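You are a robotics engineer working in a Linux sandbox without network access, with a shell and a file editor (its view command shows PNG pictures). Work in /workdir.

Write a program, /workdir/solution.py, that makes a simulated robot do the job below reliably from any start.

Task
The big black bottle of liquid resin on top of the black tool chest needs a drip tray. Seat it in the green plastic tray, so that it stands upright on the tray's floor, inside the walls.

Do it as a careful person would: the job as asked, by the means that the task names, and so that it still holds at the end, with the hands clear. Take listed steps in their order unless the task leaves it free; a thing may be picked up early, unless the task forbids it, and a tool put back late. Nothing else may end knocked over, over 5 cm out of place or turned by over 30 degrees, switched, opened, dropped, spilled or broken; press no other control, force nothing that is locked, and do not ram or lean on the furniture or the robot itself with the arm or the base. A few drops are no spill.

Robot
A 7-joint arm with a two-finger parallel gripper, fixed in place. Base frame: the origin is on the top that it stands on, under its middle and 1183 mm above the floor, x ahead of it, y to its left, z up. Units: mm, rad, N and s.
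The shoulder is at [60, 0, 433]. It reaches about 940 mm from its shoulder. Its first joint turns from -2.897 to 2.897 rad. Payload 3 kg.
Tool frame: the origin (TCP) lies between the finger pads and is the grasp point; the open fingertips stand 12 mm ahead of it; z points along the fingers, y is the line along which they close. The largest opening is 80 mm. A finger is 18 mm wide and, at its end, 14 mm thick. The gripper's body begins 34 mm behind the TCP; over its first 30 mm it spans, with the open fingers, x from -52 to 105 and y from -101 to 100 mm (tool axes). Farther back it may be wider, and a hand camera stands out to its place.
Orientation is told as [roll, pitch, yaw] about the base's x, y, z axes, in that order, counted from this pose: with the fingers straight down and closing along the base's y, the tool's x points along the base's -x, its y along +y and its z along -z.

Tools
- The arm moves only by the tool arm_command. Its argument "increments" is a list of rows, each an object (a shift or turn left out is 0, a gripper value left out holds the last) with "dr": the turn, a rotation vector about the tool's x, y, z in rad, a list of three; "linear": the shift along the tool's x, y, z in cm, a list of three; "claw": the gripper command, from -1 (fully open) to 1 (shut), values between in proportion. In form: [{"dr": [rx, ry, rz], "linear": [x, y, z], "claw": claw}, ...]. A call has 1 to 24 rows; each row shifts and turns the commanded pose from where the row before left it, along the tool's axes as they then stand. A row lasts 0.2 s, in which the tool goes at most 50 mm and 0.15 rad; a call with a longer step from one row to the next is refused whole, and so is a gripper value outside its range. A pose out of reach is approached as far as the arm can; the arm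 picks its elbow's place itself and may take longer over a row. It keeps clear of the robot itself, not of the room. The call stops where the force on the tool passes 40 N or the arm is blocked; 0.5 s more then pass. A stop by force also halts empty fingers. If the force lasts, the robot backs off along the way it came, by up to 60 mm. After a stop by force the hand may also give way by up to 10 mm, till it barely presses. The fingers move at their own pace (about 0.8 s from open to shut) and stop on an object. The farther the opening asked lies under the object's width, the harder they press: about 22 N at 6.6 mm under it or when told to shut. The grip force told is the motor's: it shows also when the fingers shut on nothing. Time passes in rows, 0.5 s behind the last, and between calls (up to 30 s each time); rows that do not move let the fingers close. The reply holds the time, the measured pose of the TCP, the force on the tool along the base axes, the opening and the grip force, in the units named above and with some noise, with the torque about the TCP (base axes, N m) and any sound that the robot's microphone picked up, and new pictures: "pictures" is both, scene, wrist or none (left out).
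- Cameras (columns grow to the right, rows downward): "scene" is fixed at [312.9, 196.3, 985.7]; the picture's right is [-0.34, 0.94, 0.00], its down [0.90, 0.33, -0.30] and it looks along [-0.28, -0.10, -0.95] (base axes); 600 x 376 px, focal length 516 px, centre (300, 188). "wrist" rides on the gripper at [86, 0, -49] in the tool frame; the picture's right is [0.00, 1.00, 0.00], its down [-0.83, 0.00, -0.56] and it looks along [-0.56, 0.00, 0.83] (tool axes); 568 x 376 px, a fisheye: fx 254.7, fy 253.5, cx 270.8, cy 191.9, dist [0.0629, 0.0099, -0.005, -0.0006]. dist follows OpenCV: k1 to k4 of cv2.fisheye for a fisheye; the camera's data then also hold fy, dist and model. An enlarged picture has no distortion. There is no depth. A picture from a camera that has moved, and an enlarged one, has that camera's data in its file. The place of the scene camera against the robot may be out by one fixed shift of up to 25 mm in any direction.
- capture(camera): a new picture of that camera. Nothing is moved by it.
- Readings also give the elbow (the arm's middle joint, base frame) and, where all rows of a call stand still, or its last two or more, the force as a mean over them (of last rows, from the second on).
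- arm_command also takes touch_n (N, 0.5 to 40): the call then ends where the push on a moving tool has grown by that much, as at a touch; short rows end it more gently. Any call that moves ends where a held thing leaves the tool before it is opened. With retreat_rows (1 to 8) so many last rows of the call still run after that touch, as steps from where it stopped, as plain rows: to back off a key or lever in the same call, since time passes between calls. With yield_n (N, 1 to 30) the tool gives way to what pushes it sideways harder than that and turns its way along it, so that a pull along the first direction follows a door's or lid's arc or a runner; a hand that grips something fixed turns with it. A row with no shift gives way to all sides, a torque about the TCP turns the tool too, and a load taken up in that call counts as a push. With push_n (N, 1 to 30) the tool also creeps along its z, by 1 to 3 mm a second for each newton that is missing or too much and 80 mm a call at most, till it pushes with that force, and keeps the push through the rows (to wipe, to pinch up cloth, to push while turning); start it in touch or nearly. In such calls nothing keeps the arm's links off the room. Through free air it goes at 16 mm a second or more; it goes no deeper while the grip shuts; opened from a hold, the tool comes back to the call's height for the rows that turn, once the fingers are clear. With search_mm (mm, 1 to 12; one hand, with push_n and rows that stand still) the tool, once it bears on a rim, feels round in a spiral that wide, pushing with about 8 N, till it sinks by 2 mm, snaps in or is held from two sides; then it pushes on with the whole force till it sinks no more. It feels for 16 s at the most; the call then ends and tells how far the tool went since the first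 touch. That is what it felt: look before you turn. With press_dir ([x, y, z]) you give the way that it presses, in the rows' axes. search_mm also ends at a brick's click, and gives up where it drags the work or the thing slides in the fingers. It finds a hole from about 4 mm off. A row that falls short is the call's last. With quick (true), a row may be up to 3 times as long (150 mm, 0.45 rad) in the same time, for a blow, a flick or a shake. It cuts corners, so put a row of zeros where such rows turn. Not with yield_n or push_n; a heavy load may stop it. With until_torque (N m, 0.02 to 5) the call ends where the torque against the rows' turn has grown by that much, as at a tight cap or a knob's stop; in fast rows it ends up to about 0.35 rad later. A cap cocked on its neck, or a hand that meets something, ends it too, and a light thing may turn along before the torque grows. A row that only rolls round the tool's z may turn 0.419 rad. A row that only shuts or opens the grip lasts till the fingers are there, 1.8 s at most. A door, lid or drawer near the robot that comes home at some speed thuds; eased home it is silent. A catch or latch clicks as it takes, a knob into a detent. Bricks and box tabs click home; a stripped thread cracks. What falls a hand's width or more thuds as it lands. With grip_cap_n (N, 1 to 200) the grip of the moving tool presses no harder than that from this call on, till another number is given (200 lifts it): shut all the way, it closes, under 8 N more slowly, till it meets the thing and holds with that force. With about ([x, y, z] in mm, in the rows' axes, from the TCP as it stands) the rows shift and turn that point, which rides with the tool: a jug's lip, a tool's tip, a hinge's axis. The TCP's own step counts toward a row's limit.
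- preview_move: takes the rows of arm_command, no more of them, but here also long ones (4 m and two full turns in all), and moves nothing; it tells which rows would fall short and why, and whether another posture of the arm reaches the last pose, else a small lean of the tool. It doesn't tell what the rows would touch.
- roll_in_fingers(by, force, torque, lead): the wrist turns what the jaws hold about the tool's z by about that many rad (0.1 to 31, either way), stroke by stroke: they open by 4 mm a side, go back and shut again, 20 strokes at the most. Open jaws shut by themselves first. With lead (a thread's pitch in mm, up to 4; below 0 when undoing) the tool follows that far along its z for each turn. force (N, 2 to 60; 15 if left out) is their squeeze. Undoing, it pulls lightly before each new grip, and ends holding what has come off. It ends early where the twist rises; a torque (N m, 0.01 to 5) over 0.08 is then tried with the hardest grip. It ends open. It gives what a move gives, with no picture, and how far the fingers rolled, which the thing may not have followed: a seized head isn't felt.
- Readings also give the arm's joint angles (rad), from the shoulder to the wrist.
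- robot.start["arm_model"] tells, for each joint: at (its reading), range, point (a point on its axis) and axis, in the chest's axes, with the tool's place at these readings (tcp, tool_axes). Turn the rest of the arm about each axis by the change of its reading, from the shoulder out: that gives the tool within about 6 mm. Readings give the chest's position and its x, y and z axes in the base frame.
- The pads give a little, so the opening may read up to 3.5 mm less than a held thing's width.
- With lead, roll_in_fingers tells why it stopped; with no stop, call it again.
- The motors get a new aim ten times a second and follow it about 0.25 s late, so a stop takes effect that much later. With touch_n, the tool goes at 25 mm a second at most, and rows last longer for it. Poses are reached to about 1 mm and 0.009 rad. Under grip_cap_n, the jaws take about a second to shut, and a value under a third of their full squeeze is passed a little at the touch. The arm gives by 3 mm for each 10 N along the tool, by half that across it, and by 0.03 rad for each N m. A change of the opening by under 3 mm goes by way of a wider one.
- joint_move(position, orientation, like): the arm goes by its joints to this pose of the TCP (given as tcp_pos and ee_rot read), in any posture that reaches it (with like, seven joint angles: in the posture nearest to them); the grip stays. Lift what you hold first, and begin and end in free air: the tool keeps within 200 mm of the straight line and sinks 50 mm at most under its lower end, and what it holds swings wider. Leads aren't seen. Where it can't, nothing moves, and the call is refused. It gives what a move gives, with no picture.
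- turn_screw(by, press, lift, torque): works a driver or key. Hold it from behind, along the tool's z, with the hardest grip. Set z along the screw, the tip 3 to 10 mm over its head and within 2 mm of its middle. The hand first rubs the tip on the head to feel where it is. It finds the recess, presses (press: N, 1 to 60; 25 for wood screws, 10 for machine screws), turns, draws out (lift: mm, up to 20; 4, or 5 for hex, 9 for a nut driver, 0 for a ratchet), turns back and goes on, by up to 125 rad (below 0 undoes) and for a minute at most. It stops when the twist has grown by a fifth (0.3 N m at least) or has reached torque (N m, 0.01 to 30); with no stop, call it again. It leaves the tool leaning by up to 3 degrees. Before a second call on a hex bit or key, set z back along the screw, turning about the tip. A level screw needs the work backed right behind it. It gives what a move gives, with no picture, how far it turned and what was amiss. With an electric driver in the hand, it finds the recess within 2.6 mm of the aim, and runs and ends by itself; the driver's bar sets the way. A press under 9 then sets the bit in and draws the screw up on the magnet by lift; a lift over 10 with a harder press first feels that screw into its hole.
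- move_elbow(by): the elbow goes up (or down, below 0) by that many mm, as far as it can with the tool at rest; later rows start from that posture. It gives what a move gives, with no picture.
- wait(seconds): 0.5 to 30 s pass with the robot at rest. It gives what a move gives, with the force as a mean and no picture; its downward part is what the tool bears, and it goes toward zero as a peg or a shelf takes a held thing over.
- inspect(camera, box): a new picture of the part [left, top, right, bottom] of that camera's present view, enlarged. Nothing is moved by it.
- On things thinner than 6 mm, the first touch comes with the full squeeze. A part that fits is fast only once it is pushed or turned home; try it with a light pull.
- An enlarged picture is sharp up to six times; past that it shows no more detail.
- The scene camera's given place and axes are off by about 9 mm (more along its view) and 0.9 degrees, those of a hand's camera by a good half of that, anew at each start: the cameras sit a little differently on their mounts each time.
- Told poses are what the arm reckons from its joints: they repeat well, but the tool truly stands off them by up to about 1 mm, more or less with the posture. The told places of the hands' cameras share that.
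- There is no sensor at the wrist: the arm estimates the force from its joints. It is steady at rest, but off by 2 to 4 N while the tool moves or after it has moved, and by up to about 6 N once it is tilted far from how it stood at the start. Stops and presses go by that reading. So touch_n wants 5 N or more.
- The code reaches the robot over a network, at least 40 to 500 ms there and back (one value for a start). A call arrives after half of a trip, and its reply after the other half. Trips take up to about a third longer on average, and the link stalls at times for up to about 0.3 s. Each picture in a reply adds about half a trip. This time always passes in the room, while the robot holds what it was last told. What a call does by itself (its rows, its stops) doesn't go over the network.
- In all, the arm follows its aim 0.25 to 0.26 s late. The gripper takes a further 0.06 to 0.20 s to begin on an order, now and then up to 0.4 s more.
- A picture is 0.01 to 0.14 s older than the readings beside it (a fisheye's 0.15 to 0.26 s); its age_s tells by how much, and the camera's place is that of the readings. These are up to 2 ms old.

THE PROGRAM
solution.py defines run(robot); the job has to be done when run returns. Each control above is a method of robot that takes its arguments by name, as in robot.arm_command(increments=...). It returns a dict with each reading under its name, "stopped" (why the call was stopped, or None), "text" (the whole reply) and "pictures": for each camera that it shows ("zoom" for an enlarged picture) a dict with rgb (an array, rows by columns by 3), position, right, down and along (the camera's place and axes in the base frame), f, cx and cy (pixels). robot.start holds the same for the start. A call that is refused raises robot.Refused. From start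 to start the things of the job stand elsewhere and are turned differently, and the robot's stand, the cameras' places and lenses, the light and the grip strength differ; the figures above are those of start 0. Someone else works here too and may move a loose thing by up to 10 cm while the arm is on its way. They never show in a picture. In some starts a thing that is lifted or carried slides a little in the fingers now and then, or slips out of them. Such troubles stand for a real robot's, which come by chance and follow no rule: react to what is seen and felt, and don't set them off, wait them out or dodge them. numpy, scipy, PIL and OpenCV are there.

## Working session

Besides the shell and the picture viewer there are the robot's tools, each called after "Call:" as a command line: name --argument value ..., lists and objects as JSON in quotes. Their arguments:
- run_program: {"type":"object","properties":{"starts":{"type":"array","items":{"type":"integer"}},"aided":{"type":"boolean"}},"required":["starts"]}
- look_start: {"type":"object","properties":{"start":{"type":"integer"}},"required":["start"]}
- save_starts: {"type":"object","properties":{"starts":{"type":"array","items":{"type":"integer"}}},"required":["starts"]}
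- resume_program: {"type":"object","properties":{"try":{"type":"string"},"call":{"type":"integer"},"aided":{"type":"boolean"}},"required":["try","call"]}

Start 0 reads:
time: 0.0
tcp_pos: [492.6, -29.4, 394.3]
ee_rot: [0.0, -0.003, -0.001]
force: [0.0, 0.0, 0.0]
moment: [0.0, 0.0, 0.0]
gripper_width: 79.9
grasp_force: 0.1
joint angles: [-0.042, -0.3, -0.026, 2.498, -0.009, 0.941, -0.059]
elbow: [44.9, -1.9, 759.1]
chest position: [0.2, 0.1, 433.0]
chest axes: [[1.0, -0.0002, 0.0], [0.0002, 1.0, 0.0], [0.0, 0.0, 1.0]]
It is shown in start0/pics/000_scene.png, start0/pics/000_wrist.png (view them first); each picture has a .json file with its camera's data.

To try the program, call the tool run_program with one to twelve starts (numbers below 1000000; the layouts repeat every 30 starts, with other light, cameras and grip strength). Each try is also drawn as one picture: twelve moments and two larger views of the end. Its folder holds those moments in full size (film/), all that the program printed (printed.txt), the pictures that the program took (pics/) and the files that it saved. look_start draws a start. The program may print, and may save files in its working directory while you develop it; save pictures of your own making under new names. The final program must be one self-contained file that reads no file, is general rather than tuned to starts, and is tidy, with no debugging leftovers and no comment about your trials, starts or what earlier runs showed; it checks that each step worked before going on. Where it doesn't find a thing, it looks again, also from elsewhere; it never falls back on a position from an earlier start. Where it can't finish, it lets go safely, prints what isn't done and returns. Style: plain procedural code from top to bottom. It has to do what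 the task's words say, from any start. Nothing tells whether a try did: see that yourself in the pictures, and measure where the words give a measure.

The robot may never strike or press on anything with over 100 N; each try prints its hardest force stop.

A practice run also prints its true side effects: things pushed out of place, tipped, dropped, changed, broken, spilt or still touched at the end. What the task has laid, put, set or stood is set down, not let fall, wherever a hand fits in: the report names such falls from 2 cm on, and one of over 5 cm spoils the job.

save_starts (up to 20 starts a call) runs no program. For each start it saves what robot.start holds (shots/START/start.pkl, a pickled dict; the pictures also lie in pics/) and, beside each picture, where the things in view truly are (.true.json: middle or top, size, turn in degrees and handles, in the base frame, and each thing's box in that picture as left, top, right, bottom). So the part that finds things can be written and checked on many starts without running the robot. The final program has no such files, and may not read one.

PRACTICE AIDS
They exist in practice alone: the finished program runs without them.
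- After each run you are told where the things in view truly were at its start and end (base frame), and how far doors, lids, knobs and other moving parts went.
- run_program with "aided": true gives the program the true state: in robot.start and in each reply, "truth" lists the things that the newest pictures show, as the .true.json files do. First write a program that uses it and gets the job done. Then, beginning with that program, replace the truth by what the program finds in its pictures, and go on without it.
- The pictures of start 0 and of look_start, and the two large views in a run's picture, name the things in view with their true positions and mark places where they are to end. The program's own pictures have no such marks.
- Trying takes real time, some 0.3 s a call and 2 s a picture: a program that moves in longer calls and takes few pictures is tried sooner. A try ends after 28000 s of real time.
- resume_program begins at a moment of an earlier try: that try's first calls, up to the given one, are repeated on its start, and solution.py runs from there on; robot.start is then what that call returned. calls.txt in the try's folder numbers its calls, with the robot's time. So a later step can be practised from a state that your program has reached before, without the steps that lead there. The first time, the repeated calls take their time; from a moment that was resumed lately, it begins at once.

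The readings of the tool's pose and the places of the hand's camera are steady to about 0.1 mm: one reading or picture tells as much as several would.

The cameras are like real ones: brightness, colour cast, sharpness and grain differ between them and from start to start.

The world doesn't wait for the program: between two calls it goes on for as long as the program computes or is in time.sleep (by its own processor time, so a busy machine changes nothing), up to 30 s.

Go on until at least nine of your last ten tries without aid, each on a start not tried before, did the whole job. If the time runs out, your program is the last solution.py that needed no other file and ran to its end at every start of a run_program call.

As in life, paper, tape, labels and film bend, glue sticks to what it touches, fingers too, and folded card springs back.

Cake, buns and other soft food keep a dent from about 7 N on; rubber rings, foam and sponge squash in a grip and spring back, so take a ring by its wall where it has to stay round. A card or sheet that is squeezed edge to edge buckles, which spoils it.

```bash
cd /workdir; ls -laR . | head -50; cat start0/pics/*.json; nproc; python3 -c "import cv2,scipy,numpy;print(cv2.__version__,scipy.__version__,numpy.__version__)"
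```

```text
.:
total 16
drwxr-xr-x  4 agent agent 4096 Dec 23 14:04 .
drwxr-xr-x 22 root  root  4096 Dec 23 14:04 ..
drwxr-xr-x  2 agent agent 4096 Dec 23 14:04 pics
drwxr-xr-x  3 agent agent 4096 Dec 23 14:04 start0

./pics:
total 8
drwxr-xr-x 2 agent agent 4096 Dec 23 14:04 .
drwxr-xr-x 4 agent agent 4096 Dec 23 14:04 ..

./start0:
total 12
drwxr-xr-x 3 agent agent 4096 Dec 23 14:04 .
drwxr-xr-x 4 agent agent 4096 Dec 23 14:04 ..
drwxr-xr-x 2 agent agent 4096 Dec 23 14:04 pics

./start0/pics:
total 580
drwxr-xr-x 2 agent agent   4096 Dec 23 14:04 .
drwxr-xr-x 3 agent agent   4096 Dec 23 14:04 ..
-rw-r--r-- 1 agent agent    192 Jan  1  1970 000_scene.json
-rw-r--r-- 1 agent agent 285508 Jan  1  1970 000_scene.png
-rw-r--r-- 1 agent agent    270 Jan  1  1970 000_wrist.json
-rw-r--r-- 1 agent agent 289452 Jan  1  1970 000_wrist.png
{"position": [312.9, 196.3, 985.7], "right": [-0.3431, 0.9393, 0.0], "down": [0.897, 0.3277, -0.2966], "along": [-0.2786, -0.1018, -0.955], "f": 516.5, "cx": 300.0, "cy": 188.0, "age_s": 0.03}{"position": [406.0, -29.7, 442.7], "right": [0.0004, 1.0, -0.0002], "down": [0.8252, -0.0002, 0.5648], "along": [0.5648, -0.0004, -0.8252], "f": 254.7, "cx": 270.8, "cy": 191.9, "fy": 253.5, "dist": [0.0629, 0.0099, -0.005, -0.0006], "model": "fisheye", "age_s": 0.213}2
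4.12.0 1.16.1 2.3.5
```

View /workdir/start0/pics/000_scene.png

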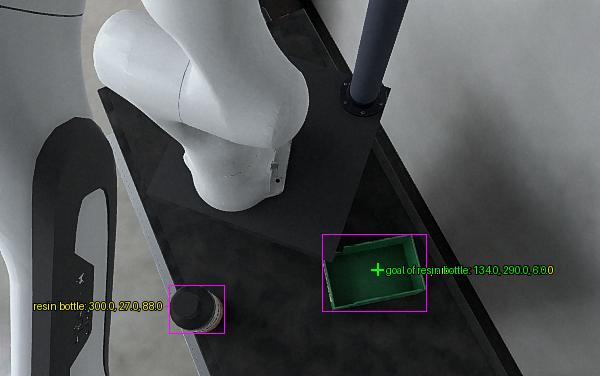

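View /workdir/start0/pics/000_wrist.png

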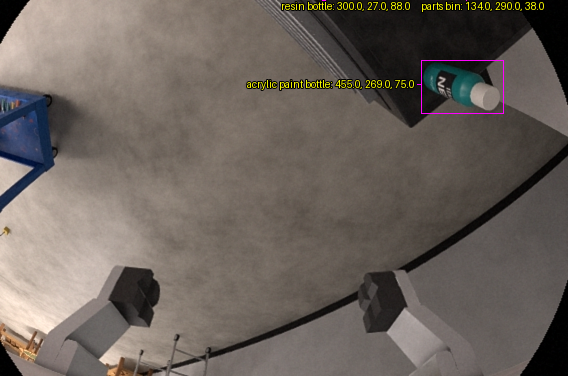

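Call:
save_starts --starts '[0,1,2,3,4,5,6,7,8,9,10,11,12,13,14,15,16,17,18,19]'

```text
shots/0: start.pkl, pics/000_scene.true.json, pics/000_wrist.true.json
shots/1: start.pkl, pics/000_scene.true.json, pics/000_wrist.true.json
shots/2: start.pkl, pics/000_scene.true.json, pics/000_wrist.true.json
shots/3: start.pkl, pics/000_scene.true.json, pics/000_wrist.true.json
shots/4: start.pkl, pics/000_scene.true.json, pics/000_wrist.true.json
shots/5: start.pkl, pics/000_scene.true.json, pics/000_wrist.true.json
shots/6: start.pkl, pics/000_scene.true.json, pics/000_wrist.true.json
shots/7: start.pkl, pics/000_scene.true.json, pics/000_wrist.true.json
shots/8: start.pkl, pics/000_scene.true.json, pics/000_wrist.true.json
shots/9: start.pkl, pics/000_scene.true.json, pics/000_wrist.true.json
shots/10: start.pkl, pics/000_scene.true.json, pics/000_wrist.true.json
shots/11: start.pkl, pics/000_scene.true.json, pics/000_wrist.true.json
shots/12: start.pkl, pics/000_scene.true.json, pics/000_wrist.true.json
shots/13: start.pkl, pics/000_scene.true.json, pics/000_wrist.true.json
shots/14: start.pkl, pics/000_scene.true.json, pics/000_wrist.true.json
shots/15: start.pkl, pics/000_scene.true.json, pics/000_wrist.true.json
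shots/16: start.pkl, pics/000_scene.true.json, pics/000_wrist.true.json
shots/17: start.pkl, pics/000_scene.true.json, pics/000_wrist.true.json
shots/18: start.pkl, pics/000_scene.true.json, pics/000_wrist.true.json
shots/19: start.pkl, pics/000_scene.true.json, pics/000_wrist.true.json
```

Call:
look_start --start 1

```text
time: 0.0
tcp_pos: [42.7, 527.2, 310.0]
ee_rot: [0.0, 0.0, 0.0]
force: [0.0, 0.0, 0.0]
moment: [0.0, 0.0, 0.0]
gripper_width: 79.9
grasp_force: 0.1
joint angles: [1.698, 0.106, -0.096, 2.276, 0.014, 0.759, 1.593]
elbow: [53.1, 115.0, 739.0]
chest position: [0.0, 0.1, 433.0]
chest axes: [[1.0, 0.0, 0.0], [0.0, 1.0, 0.0], [0.0, 0.0, 1.0]]
pictures: runs/002_start1/pics/000_scene.png, runs/002_start1/pics/000_wrist.png
```

Call:
save_starts --starts '[20,21,22,23,24,25,26,27,28,29]'

```text
shots/20: start.pkl, pics/000_scene.true.json, pics/000_wrist.true.json
shots/21: start.pkl, pics/000_scene.true.json, pics/000_wrist.true.json
shots/22: start.pkl, pics/000_scene.true.json, pics/000_wrist.true.json
shots/23: start.pkl, pics/000_scene.true.json, pics/000_wrist.true.json
shots/24: start.pkl, pics/000_scene.true.json, pics/000_wrist.true.json
shots/25: start.pkl, pics/000_scene.true.json, pics/000_wrist.true.json
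shots/26: start.pkl, pics/000_scene.true.json, pics/000_wrist.true.json
shots/27: start.pkl, pics/000_scene.true.json, pics/000_wrist.true.json
shots/28: start.pkl, pics/000_scene.true.json, pics/000_wrist.true.json
shots/29: start.pkl, pics/000_scene.true.json, pics/000_wrist.true.json
```

```bash
cd /workdir; cat shots/0/pics/*.true.json; echo; ls shots/0/pics; python3 -c "
import pickle
d=pickle.load(open('shots/0/start.pkl','rb'))
for k,v in d.items():
    if k!='pictures': print(k,':',v)
for k,v in d['pictures'].items(): print(k,{a:(b if a!='rgb' else b.shape) for a,b in v.items()})
"
```

```text
{"time_s": 0.0, "things": [{"name": "resin bottle", "centre": [300.0, 27.0, 88.0], "size": [72.0, 72.0, 175.0], "yaw": 135.0, "tilt": 0, "foot_top_z": [0.0, 175.0], "box": [169, 285, 224, 333]}, {"name": "parts bin", "centre": [134.0, 290.0, 38.0], "size": [100.0, 160.0, 75.0], "yaw": 31.0, "tilt": 0, "foot_top_z": [0.0, 75.0], "box": [322, 234, 426, 311]}, {"name": "acrylic paint bottle", "centre": [455.0, 269.0, 75.0], "size": [52.0, 52.0, 150.0], "yaw": 64.0, "tilt": 0, "foot_top_z": [0.0, 150.0]}]}{"time_s": 0.0, "things": [{"name": "resin bottle", "centre": [300.0, 27.0, 88.0], "size": [72.0, 72.0, 175.0], "yaw": 135.0, "tilt": 0, "foot_top_z": [0.0, 175.0], "box": [281, -100, 369, -6]}, {"name": "parts bin", "centre": [134.0, 290.0, 38.0], "size": [100.0, 160.0, 75.0], "yaw": 31.0, "tilt": 0, "foot_top_z": [0.0, 75.0], "box": [421, -97, 512, -29]}, {"name": "acrylic paint bottle", "centre": [455.0, 269.0, 75.0], "size": [52.0, 52.0, 150.0], "yaw": 64.0, "tilt": 0, "foot_top_z": [0.0, 150.0], "box": [421, 60, 503, 113]}]}
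000_scene.json
000_scene.png
000_scene.true.json
000_wrist.json
000_wrist.png
000_wrist.true.json
stopped : None
text : time: 0.0
tcp_pos: [492.6, -29.4, 394.3]
ee_rot: [0.0, -0.003, -0.001]
force: [0.0, 0.0, 0.0]
moment: [0.0, 0.0, 0.0]
gripper_width: 79.9
grasp_force: 0.1
joint angles: [-0.042, -0.3, -0.026, 2.498, -0.009, 0.941, -0.059]
elbow: [44.9, -1.9, 759.1]
chest position: [0.2, 0.1, 433.0]
chest axes: [[1.0, -0.0002, 0.0], [0.0002, 1.0, 0.0], [0.0, 0.0, 1.0]]
time : 0.0
tcp_pos : [492.6, -29.4, 394.3]
ee_rot : [0.0, -0.003, -0.001]
force : [0.0, 0.0, 0.0]
moment : [0.0, 0.0, 0.0]
gripper_width : 79.9
grasp_force : 0.1
joint angles : [-0.042, -0.3, -0.026, 2.498, -0.009, 0.941, -0.059]
elbow : [44.9, -1.9, 759.1]
chest position : [0.2, 0.1, 433.0]
chest axes : [[1.0, -0.0002, 0.0], [0.0002, 1.0, 0.0], [0.0, 0.0, 1.0]]
arm_model : {'at': [-0.04119, -0.30037, -0.02635, 2.49757, -0.0089, 0.94108, -0.05952], 'range': [[-2.86234, 2.86234], [-1.72788, 1.72788], [-2.86234, 2.86234], [0.10472, 3.03687], [-2.86234, 2.86234], [-0.57596, 3.12414], [-3.64774, 2.07694]], 'point': [[60.0, 0.0, 0.0], [60.0, 0.0, 0.0], [-33.4, 3.8, 301.9], [45.2, -1.6, 326.3], [403.9, -24.1, 168.0], [403.9, -24.1, 168.0], [492.1, -29.5, 61.3]], 'axis': [[0.0, 0.0, 1.0], [0.0411, 0.9992, 0.0], [-0.2957, 0.0122, 0.9552], [0.0662, 0.9978, 0.0078], [0.8086, -0.0491, -0.5863], [0.061, 0.9981, 0.0006], [0.0034, 0.0004, -1.0]], 'slides': [False, False, False, False, False, False, False], 'tcp': [492.5, -29.4, -38.7], 'tool_axes': [[-1.0, 0.0016, -0.0034], [0.0016, 1.0, 0.0004], [0.0034, 0.0004, -1.0]]}
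scene {'position': array([312.9, 196.3, 985.7]), 'right': array([-0.3431,  0.9393,  0.    ]), 'down': array([ 0.897 ,  0.3277, -0.2966]), 'along': array([-0.2786, -0.1018, -0.955 ]), 'f': 516.5, 'cx': 300.0, 'cy': 188.0, 'age_s': 0.03, 'rgb': (376, 600, 3)}
wrist {'position': array([406. , -29.7, 442.7]), 'right': array([ 4.e-04,  1.e+00, -2.e-04]), 'down': array([ 8.252e-01, -2.000e-04,  5.648e-01]), 'along': array([ 5.648e-01, -4.000e-04, -8.252e-01]), 'f': 254.7, 'cx': 270.8, 'cy': 191.9, 'fy': 253.5, 'dist': array([ 0.0629,  0.0099, -0.005 , -0.0006]), 'model': 'fisheye', 'age_s': 0.213, 'rgb': (376, 568, 3)}
```

```bash
cd /workdir; cat > ov.py <<'E'
import pickle,json,numpy as np,cv2
S=[];W=[]
for i in range(30):
    d=pickle.load(open(f'shots/{i}/start.pkl','rb'))
    t={}
    for c in('scene','wrist'):
        for x in json.load(open(f'shots/{i}/pics/000_{c}.true.json'))['things']:
            t.setdefault(x['name'],x)
    s=d['pictures']['scene']
    print(i,'tcp',d['tcp_pos'],d['ee_rot'],'cam',s['position'],s['along'],s['f'],s['rgb'].shape,'sh',d['arm_model']['point'][0], d['chest position'])
    print('    q',d['joint angles'])
    for n,x in t.items(): print('     ',n,x['centre'],x['size'],x['yaw'],x.get('box'), 'r=%.0f'%np.hypot(x['centre'][0]-60,x['centre'][1]))
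    for L,c in((S,'scene'),(W,'wrist')):
        im=d['pictures'][c]['rgb'][:,:,::-1].copy(); cv2.putText(im,str(i),(5,25),0,0.9,(0,0,255),2);L.append(im)
for n,L in(('S',S),('W',W)):
    for k in range(3):
        M=L[k*12:k*12+12]
        while len(M)%3:M.append(M[0]*0)
        cv2.imwrite(f'/tmp/{n}{k}.png',np.vstack([np.hstack(M[j:j+3]) for j in range(0,len(M),3)]))
E
python3 ov.py
```

```text
0 tcp [492.6, -29.4, 394.3] [0.0, -0.003, -0.001] cam [312.9 196.3 985.7] [-0.2786 -0.1018 -0.955 ] 516.5 (376, 600, 3) sh [60.0, 0.0, 0.0] [0.2, 0.1, 433.0]
    q [-0.042, -0.3, -0.026, 2.498, -0.009, 0.941, -0.059]
      resin bottle [300.0, 27.0, 88.0] [72.0, 72.0, 175.0] 135.0 [169, 285, 224, 333] r=242
      parts bin [134.0, 290.0, 38.0] [100.0, 160.0, 75.0] 31.0 [322, 234, 426, 311] r=299
      acrylic paint bottle [455.0, 269.0, 75.0] [52.0, 52.0, 150.0] 64.0 None r=478
1 tcp [42.7, 527.2, 310.0] [0.0, 0.0, 0.0] cam [377.6 182.6 904. ] [-0.281   0.2277 -0.9323] 499.6 (376, 600, 3) sh [60.0, 0.0, 0.0] [0.0, 0.1, 433.0]
    q [1.698, 0.106, -0.096, 2.276, 0.014, 0.759, 1.593]
      resin bottle [236.0, 156.0, 88.0] [72.0, 72.0, 175.0] 70.0 [210, 290, 265, 345] r=235
      parts bin [337.0, 354.0, 38.0] [100.0, 160.0, 75.0] 82.0 [322, 233, 425, 353] r=449
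2 tcp [399.8, -133.8, 387.2] [0.0, -0.002, 0.002] cam [  81.6 -255.2  926.3] [ 0.0997  0.187  -0.9773] 516.5 (376, 600, 3) sh [60.0, 0.0, 0.0] [0.1, 0.0, 433.0]
    q [-0.372, -0.515, -0.003, 2.702, -0.002, 0.955, -0.375]
      resin bottle [79.0, -225.0, 88.0] [72.0, 72.0, 175.0] -154.0 [259, 264, 308, 314] r=226
      parts bin [287.0, -143.0, 38.0] [100.0, 160.0, 75.0] 52.0 [319, 146, 421, 227] r=268
3 tcp [426.4, -213.6, 330.6] [0.0, 0.0, 0.0] cam [ 340.6 -133.4 1034.5] [-0.0506  0.0507 -0.9974] 516.5 (376, 600, 3) sh [60.0, 0.0, 0.0] [-0.0, 0.1, 433.0]
    q [0.234, -0.3, -0.775, 2.594, -0.295, 0.789, -0.307]
      resin bottle [85.0, -240.0, 88.0] [72.0, 72.0, 175.0] 135.0 [130, 143, 187, 190] r=241
      parts bin [480.0, -36.0, 38.0] [100.0, 160.0, 75.0] 107.0 [381, 211, 441, 286] r=422
      acrylic paint bottle [498.0, -232.0, 75.0] [52.0, 52.0, 150.0] 19.0 None r=496
4 tcp [151.2, 2.5, 497.2] [-0.007, 0.688, -0.021] cam [ 156.5 -262.9  965.1] [-0.0594  0.22   -0.9737] 516.5 (376, 600, 3) sh [60.0, 0.0, 0.0] [-0.0, 0.2, 433.0]
    q [0.003, -1.056, 0.0, 2.704, 0.01, 2.182, 0.024]
      resin bottle [26.0, -178.0, 88.0] [72.0, 72.0, 175.0] -87.0 [215, 211, 264, 262] r=181
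      parts bin [178.0, -167.0, 38.0] [100.0, 160.0, 75.0] 149.0 [274, 206, 379, 309] r=204
5 tcp [429.1, 238.6, 395.3] [0.0, 0.002, -0.003] cam [ 297.5  -48.3 1038.2] [-0.2678  0.0956 -0.9587] 516.5 (376, 600, 3) sh [60.0, 0.0, 0.0] [0.1, -0.1, 433.0]
    q [0.541, -0.281, 0.031, 2.475, 0.012, 0.948, 0.567]
      resin bottle [85.0, -209.0, 88.0] [72.0, 72.0, 175.0] -128.0 [157, 243, 209, 290] r=210
      parts bin [223.0, 284.0, 38.0] [100.0, 160.0, 75.0] 138.0 [404, 206, 502, 290] r=327
      acrylic paint bottle [409.0, 81.0, 75.0] [52.0, 52.0, 150.0] 64.0 [380, 368, 412, 376] r=358
6 tcp [384.7, -318.1, 318.9] [0.0, 0.0, 0.0] cam [365.7 115.4 918.8] [-0.1518 -0.1856 -0.9708] 503.9 (376, 600, 3) sh [60.0, 0.0, 0.0] [-0.1, -0.0, 433.0]
    q [-0.761, -0.106, -0.014, 2.515, -0.002, 0.733, -0.773]
      resin bottle [282.0, -179.0, 88.0] [72.0, 72.0, 175.0] -144.0 [209, 119, 258, 181] r=285
      parts bin [341.0, 40.0, 38.0] [100.0, 160.0, 75.0] 20.0 [233, 224, 343, 322] r=284
      acrylic paint bottle [514.0, -232.0, 75.0] [52.0, 52.0, 150.0] 19.0 [79, 190, 136, 232] r=510
7 tcp [242.6, 335.3, 362.2] [0.0, 0.002, 0.0] cam [543.2  61.4 941.4] [-0.2647  0.0983 -0.9593] 511.9 (376, 600, 3) sh [60.0, 0.0, 0.0] [0.3, -0.1, 433.0]
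    q [1.051, -0.415, 0.023, 2.691, 0.012, 0.866, 1.063]
      resin bottle [243.0, 43.0, 88.0] [72.0, 72.0, 175.0] 15.0 [210, 150, 258, 211] r=188
      parts bin [517.0, 134.0, 38.0] [100.0, 160.0, 75.0] -101.0 [301, 263, 378, 369] r=476
8 tcp [282.3, 394.6, 326.4] [0.0, 0.0, 0.0] cam [323.9  46.8 990.9] [-0.0499  0.2493 -0.9671] 516.5 (376, 600, 3) sh [60.0, 0.0, 0.0] [-0.1, -0.0, 433.1]
    q [0.99, -0.127, 0.068, 2.515, 0.012, 0.754, 1.049]
      resin bottle [206.0, 70.0, 88.0] [72.0, 72.0, 175.0] 130.0 [213, 273, 262, 318] r=162
      parts bin [370.0, 402.0, 38.0] [100.0, 160.0, 75.0] -132.0 [313, 98, 408, 193] r=508
      acrylic paint bottle [465.0, 137.0, 75.0] [52.0, 52.0, 150.0] 64.0 [371, 269, 409, 302] r=428
9 tcp [469.9, -152.7, 322.3] [0.0, 0.0, 0.0] cam [496.3 194.8 987.8] [-0.1898 -0.1487 -0.9705] 446.4 (376, 600, 3) sh [60.0, 0.0, 0.0] [0.3, 0.1, 432.9]
    q [0.358, -0.215, -0.724, 2.562, -0.208, 0.752, -0.202]
      resin bottle [191.0, -128.0, 88.0] [72.0, 72.0, 175.0] -159.0 [259, 55, 295, 115] r=183
      parts bin [512.0, 114.0, 38.0] [100.0, 160.0, 75.0] -30.0 [238, 230, 312, 323] r=466
      acrylic paint bottle [473.0, -180.0, 75.0] [52.0, 52.0, 150.0] 19.0 [155, 161, 195, 192] r=451
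10 tcp [-213.6, -430.2, 319.0] [-0.002, 0.0, 0.0] cam [  37.1 -560.6  991.2] [ 0.045   0.1745 -0.9836] 516.5 (376, 600, 3) sh [60.0, 0.0, 0.0] [0.1, -0.0, 433.1]
    q [-2.131, 0.042, -0.007, 2.332, 0.0, 0.766, -2.138]
      resin bottle [62.0, -250.0, 88.0] [72.0, 72.0, 175.0] -155.0 [244, 79, 286, 139] r=250
      parts bin [48.0, -558.0, 38.0] [100.0, 160.0, 75.0] 125.0 [251, 224, 350, 329] r=558
      acrylic paint bottle [-132.0, -496.0, 75.0] [52.0, 52.0, 150.0] -71.0 [174, 251, 216, 282] r=532
11 tcp [444.2, -163.4, 348.0] [0.0, 0.0, 0.0] cam [ 280.8  270.7 1023.1] [ 0.0194 -0.1155 -0.9931] 516.5 (376, 600, 3) sh [60.0, 0.0, 0.0] [0.1, 0.0, 433.0]
    q [0.236, -0.337, -0.644, 2.595, -0.271, 0.838, -0.197]
      resin bottle [260.0, -11.0, 88.0] [72.0, 72.0, 175.0] 9.0 [307, 71, 348, 127] r=200
      parts bin [391.0, 309.0, 38.0] [100.0, 160.0, 75.0] -165.0 [197, 211, 262, 302] r=453
12 tcp [283.5, -421.6, 310.7] [0.0, 0.0, 0.002] cam [-109.2 -149.3  913.1] [ 0.311  -0.1108 -0.9439] 446.2 (376, 600, 3) sh [60.0, 0.0, 0.0] [-0.2, -0.0, 433.2]
    q [-1.073, -0.03, -0.01, 2.447, -0.002, 0.723, -1.084]
      resin bottle [0.0, -310.0, 88.0] [72.0, 72.0, 175.0] -159.0 [347, 239, 396, 290] r=316
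      parts bin [252.0, -358.0, 38.0] [100.0, 160.0, 75.0] 127.0 [301, 110, 394, 191] r=406
      acrylic paint bottle [215.0, -543.0, 75.0] [52.0, 52.0, 150.0] -26.0 [418, 102, 460, 155] r=565
13 tcp [58.2, -518.9, 368.2] [0.0, -0.002, -0.005] cam [-144.3 -126.7  955. ] [ 0.2099 -0.2154 -0.9537] 516.5 (376, 600, 3) sh [60.0, 0.0, 0.0] [0.0, 0.1, 433.0]
    q [-1.553, -0.01, -0.021, 2.253, 0.002, 0.899, -1.571]
      resin bottle [-2.0, -186.0, 88.0] [72.0, 72.0, 175.0] -72.0 [244, 228, 289, 279] r=196
      parts bin [59.0, -468.0, 38.0] [100.0, 160.0, 75.0] 170.0 [302, 85, 401, 181] r=468
      acrylic paint bottle [-182.0, -404.0, 75.0] [52.0, 52.0, 150.0] -71.0 [405, 219, 448, 259] r=471
14 tcp [70.5, 466.4, 334.2] [0.002, 0.0, 0.002] cam [150.3 242.9 961.3] [ 0.032   0.0248 -0.9992] 516.5 (376, 600, 3) sh [60.0, 0.0, 0.0] [0.0, -0.1, 433.1]
    q [1.257, -0.108, 0.291, 2.464, 0.045, 0.778, 1.513]
      resin bottle [253.0, 120.0, 88.0] [72.0, 72.0, 175.0] 120.0 [249, 253, 294, 308] r=227
      parts bin [110.0, 380.0, 38.0] [100.0, 160.0, 75.0] -108.0 [273, 62, 368, 167] r=383
15 tcp [1.1, 552.4, 308.6] [0.0, 0.0, -0.001] cam [   7.8 -131.7 1108.6] [ 0.0297  0.1838 -0.9825] 470.9 (376, 600, 3) sh [60.0, 0.0, 0.0] [0.0, 0.0, 433.0]
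    q [2.122, 0.201, -0.452, 2.175, 0.122, 0.791, 1.593]
      resin bottle [-264.0, 23.0, 88.0] [72.0, 72.0, 175.0] 111.0 [141, 206, 189, 245] r=325
      parts bin [361.0, 210.0, 38.0] [100.0, 160.0, 75.0] -165.0 [389, 72, 464, 151] r=367
16 tcp [362.1, -271.5, 327.0] [0.0, 0.0, 0.001] cam [-211.  -187.8  899.9] [ 0.4683 -0.0067 -0.8836] 511.6 (376, 600, 3) sh [60.0, 0.0, 0.0] [0.0, -0.1, 432.9]
    q [-0.71, -0.265, -0.023, 2.66, -0.009, 0.747, -0.726]
      resin bottle [-4.0, -229.0, 88.0] [72.0, 72.0, 175.0] -77.0 [306, 282, 355, 345] r=238
      parts bin [120.0, -388.0, 38.0] [100.0, 160.0, 75.0] 157.0 [361, 208, 471, 296] r=393
      acrylic paint bottle [213.0, -541.0, 75.0] [52.0, 52.0, 150.0] -26.0 [470, 162, 522, 221] r=562
17 tcp [158.9, 395.8, 330.3] [0.0, 0.0, -0.001] cam [344.8 322.4 921.9] [-0.2706 -0.0505 -0.9614] 516.5 (376, 600, 3) sh [60.0, 0.0, 0.0] [0.0, 0.1, 433.2]
    q [1.299, -0.267, 0.028, 2.651, 0.01, 0.757, 1.318]
      resin bottle [233.0, 247.0, 88.0] [72.0, 72.0, 175.0] -149.0 [244, 224, 292, 279] r=302
      parts bin [150.0, 464.0, 38.0] [100.0, 160.0, 75.0] -12.0 [348, 188, 465, 280] r=473
      acrylic paint bottle [475.0, 358.0, 75.0] [52.0, 52.0, 150.0] 64.0 None r=548
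18 tcp [-75.6, -411.6, 394.2] [0.0, 0.0, 0.0] cam [ 374.1 -428.1  948.6] [-0.2592  0.2108 -0.9425] 420.1 (376, 600, 3) sh [60.0, 0.0, 0.0] [-0.1, 0.0, 432.9]
    q [-1.881, -0.298, -0.007, 2.496, -0.003, 0.946, -1.887]
      resin bottle [50.0, -292.0, 88.0] [72.0, 72.0, 175.0] 41.0 [236, 145, 273, 197] r=292
      parts bin [314.0, -376.0, 38.0] [100.0, 160.0, 75.0] 161.0 [256, 258, 345, 331] r=454
19 tcp [481.8, -60.2, 301.1] [0.0, 0.0, 0.0] cam [ 387.2  167.5 1007.8] [-0.1196  0.0856 -0.9891] 516.5 (376, 600, 3) sh [60.0, 0.0, 0.0] [-0.1, 0.1, 433.0]
    q [0.284, -0.164, -0.438, 2.62, -0.11, 0.674, -0.061]
      resin bottle [313.0, 63.0, 88.0] [72.0, 72.0, 175.0] 110.0 [192, 243, 243, 286] r=261
      parts bin [340.0, 350.0, 38.0] [100.0, 160.0, 75.0] -45.0 [311, 153, 409, 222] r=448
20 tcp [454.0, -170.5, 389.8] [0.0, 0.0, 0.0] cam [ 88.9 175.3 949.3] [ 0.1502 -0.1065 -0.9829] 516.5 (376, 600, 3) sh [60.0, 0.0, 0.0] [-0.0, 0.0, 433.2]
    q [-0.047, -0.325, -0.353, 2.512, -0.136, 0.941, -0.302]
      resin bottle [314.0, -38.0, 88.0] [72.0, 72.0, 175.0] 69.0 [304, 73, 348, 137] r=257
      parts bin [218.0, 206.0, 38.0] [100.0, 160.0, 75.0] -149.0 [200, 179, 289, 290] r=260
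21 tcp [85.6, 473.7, 289.3] [0.002, 0.0, 0.0] cam [188.8 427.2 862.8] [-0.0061 -0.2865 -0.9581] 473.6 (376, 600, 3) sh [60.0, 0.0, 0.0] [0.1, -0.2, 432.9]
    q [1.506, 0.009, 0.012, 2.471, 0.0, 0.661, 1.518]
      resin bottle [328.0, 185.0, 88.0] [72.0, 72.0, 175.0] 57.0 [183, 143, 237, 206] r=326
      parts bin [212.0, 328.0, 38.0] [100.0, 160.0, 75.0] -162.0 [235, 204, 323, 318] r=362
22 tcp [151.2, 2.4, 496.9] [-0.007, 0.688, -0.021] cam [ 103.8 -277.7  953.7] [-0.0359  0.1877 -0.9816] 462.8 (376, 600, 3) sh [60.0, 0.0, 0.0] [0.1, 0.1, 433.0]
    q [0.003, -1.056, -0.002, 2.704, 0.01, 2.182, 0.024]
      resin bottle [17.0, -355.0, 88.0] [72.0, 72.0, 175.0] -82.0 [219, 287, 265, 331] r=358
      parts bin [193.0, -149.0, 38.0] [100.0, 160.0, 75.0] -86.0 [309, 189, 397, 249] r=200
23 tcp [514.3, -13.8, 374.5] [0.0, 0.0, -0.002] cam [432.4 245.8 991.8] [-0.2796 -0.05   -0.9588] 516.5 (376, 600, 3) sh [60.0, 0.0, 0.0] [-0.2, 0.0, 433.0]
    q [-0.023, -0.206, -0.009, 2.457, -0.002, 0.89, -0.028]
      resin bottle [274.0, 79.0, 88.0] [72.0, 72.0, 175.0] -78.0 [203, 201, 252, 253] r=228
      parts bin [296.0, 348.0, 38.0] [100.0, 160.0, 75.0] -51.0 [328, 216, 427, 321] r=420
24 tcp [303.0, -392.6, 369.9] [0.0, 0.0, 0.002] cam [ -36.2 -233.3  942.3] [ 0.2416  0.0326 -0.9698] 427.4 (376, 600, 3) sh [60.0, 0.0, 0.0] [0.1, -0.1, 433.0]
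    q [-1.014, -0.178, -0.002, 2.44, 0.0, 0.878, -1.018]
      resin bottle [13.0, -243.0, 88.0] [72.0, 72.0, 175.0] 103.0 [285, 255, 324, 295] r=248
      parts bin [332.0, -218.0, 38.0] [100.0, 160.0, 75.0] -47.0 [270, 85, 349, 175] r=349
      acrylic paint bottle [121.0, -449.0, 75.0] [52.0, 52.0, 150.0] -26.0 [391, 219, 431, 252] r=453
25 tcp [192.0, -501.5, 299.3] [0.0, 0.0, 0.0] cam [ 283.8 -122.  1025.2] [-0.0211 -0.054  -0.9983] 516.5 (376, 600, 3) sh [60.0, 0.0, 0.0] [0.2, -0.0, 433.2]
    q [-1.312, 0.101, -0.002, 2.314, 0.0, 0.726, -1.314]
      resin bottle [56.0, -226.0, 88.0] [72.0, 72.0, 175.0] 110.0 [368, 96, 419, 147] r=226
      parts bin [436.0, -170.0, 38.0] [100.0, 160.0, 75.0] 150.0 [175, 174, 246, 269] r=413
      acrylic paint bottle [323.0, -416.0, 75.0] [52.0, 52.0, 150.0] -26.0 [203, 53, 238, 98] r=492
26 tcp [416.8, -31.5, 374.6] [0.0, 0.0, 0.0] cam [377.8 311.6 983.2] [-0.1046 -0.0816 -0.9912] 516.5 (376, 600, 3) sh [60.0, 0.0, 0.0] [-0.1, -0.1, 433.1]
    q [-0.052, -0.52, -0.037, 2.74, -0.023, 0.922, -0.07]
      resin bottle [286.0, 126.0, 88.0] [72.0, 72.0, 175.0] -125.0 [220, 127, 267, 180] r=259
      parts bin [364.0, 376.0, 38.0] [100.0, 160.0, 75.0] -42.0 [293, 228, 369, 332] r=484
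27 tcp [361.1, 260.7, 383.5] [-0.002, 0.0, 0.002] cam [ 91.  442.3 915.4] [ 0.2121 -0.2488 -0.945 ] 516.5 (376, 600, 3) sh [60.0, 0.0, 0.0] [-0.0, 0.1, 432.9]
    q [0.679, -0.396, 0.035, 2.613, 0.016, 0.925, 0.698]
      resin bottle [232.0, 133.0, 88.0] [72.0, 72.0, 175.0] -72.0 [324, 124, 371, 192] r=217
      parts bin [316.0, 356.0, 38.0] [100.0, 160.0, 75.0] -156.0 [183, 174, 268, 286] r=438
      acrylic paint bottle [378.0, 191.0, 75.0] [52.0, 52.0, 150.0] 64.0 [245, 105, 277, 162] r=371
28 tcp [-142.7, -349.1, 368.3] [0.0, 0.0, 0.0] cam [  80.4 -352.4 1001.4] [-0.0282  0.0109 -0.9995] 516.5 (376, 600, 3) sh [60.0, 0.0, 0.0] [-0.1, -0.0, 432.8]
    q [-2.082, -0.353, -0.014, 2.62, -0.007, 0.876, -2.091]
      resin bottle [33.0, -182.0, 88.0] [72.0, 72.0, 175.0] -81.0 [172, 188, 225, 231] r=184
      parts bin [54.0, -479.0, 38.0] [100.0, 160.0, 75.0] -55.0 [316, 145, 410, 247] r=479
      acrylic paint bottle [-96.0, -573.0, 75.0] [52.0, 52.0, 150.0] -71.0 [396, 261, 438, 302] r=594
29 tcp [498.2, -27.1, 341.2] [0.0, 0.0, 0.0] cam [400.8 253.2 958.9] [-0.3413 -0.1187 -0.9324] 516.5 (376, 600, 3) sh [60.0, 0.0, 0.0] [0.1, -0.2, 433.1]
    q [-0.009, -0.195, -0.052, 2.543, -0.014, 0.792, -0.051]
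      resin bottle [289.0, 88.0, 88.0] [72.0, 72.0, 175.0] 67.0 [203, 261, 253, 316] r=245
      parts bin [201.0, 284.0, 38.0] [100.0, 160.0, 75.0] -70.0 [324, 239, 388, 332] r=317
      acrylic paint bottle [314.0, 198.0, 75.0] [52.0, 52.0, 150.0] 64.0 [269, 307, 301, 345] r=322
```

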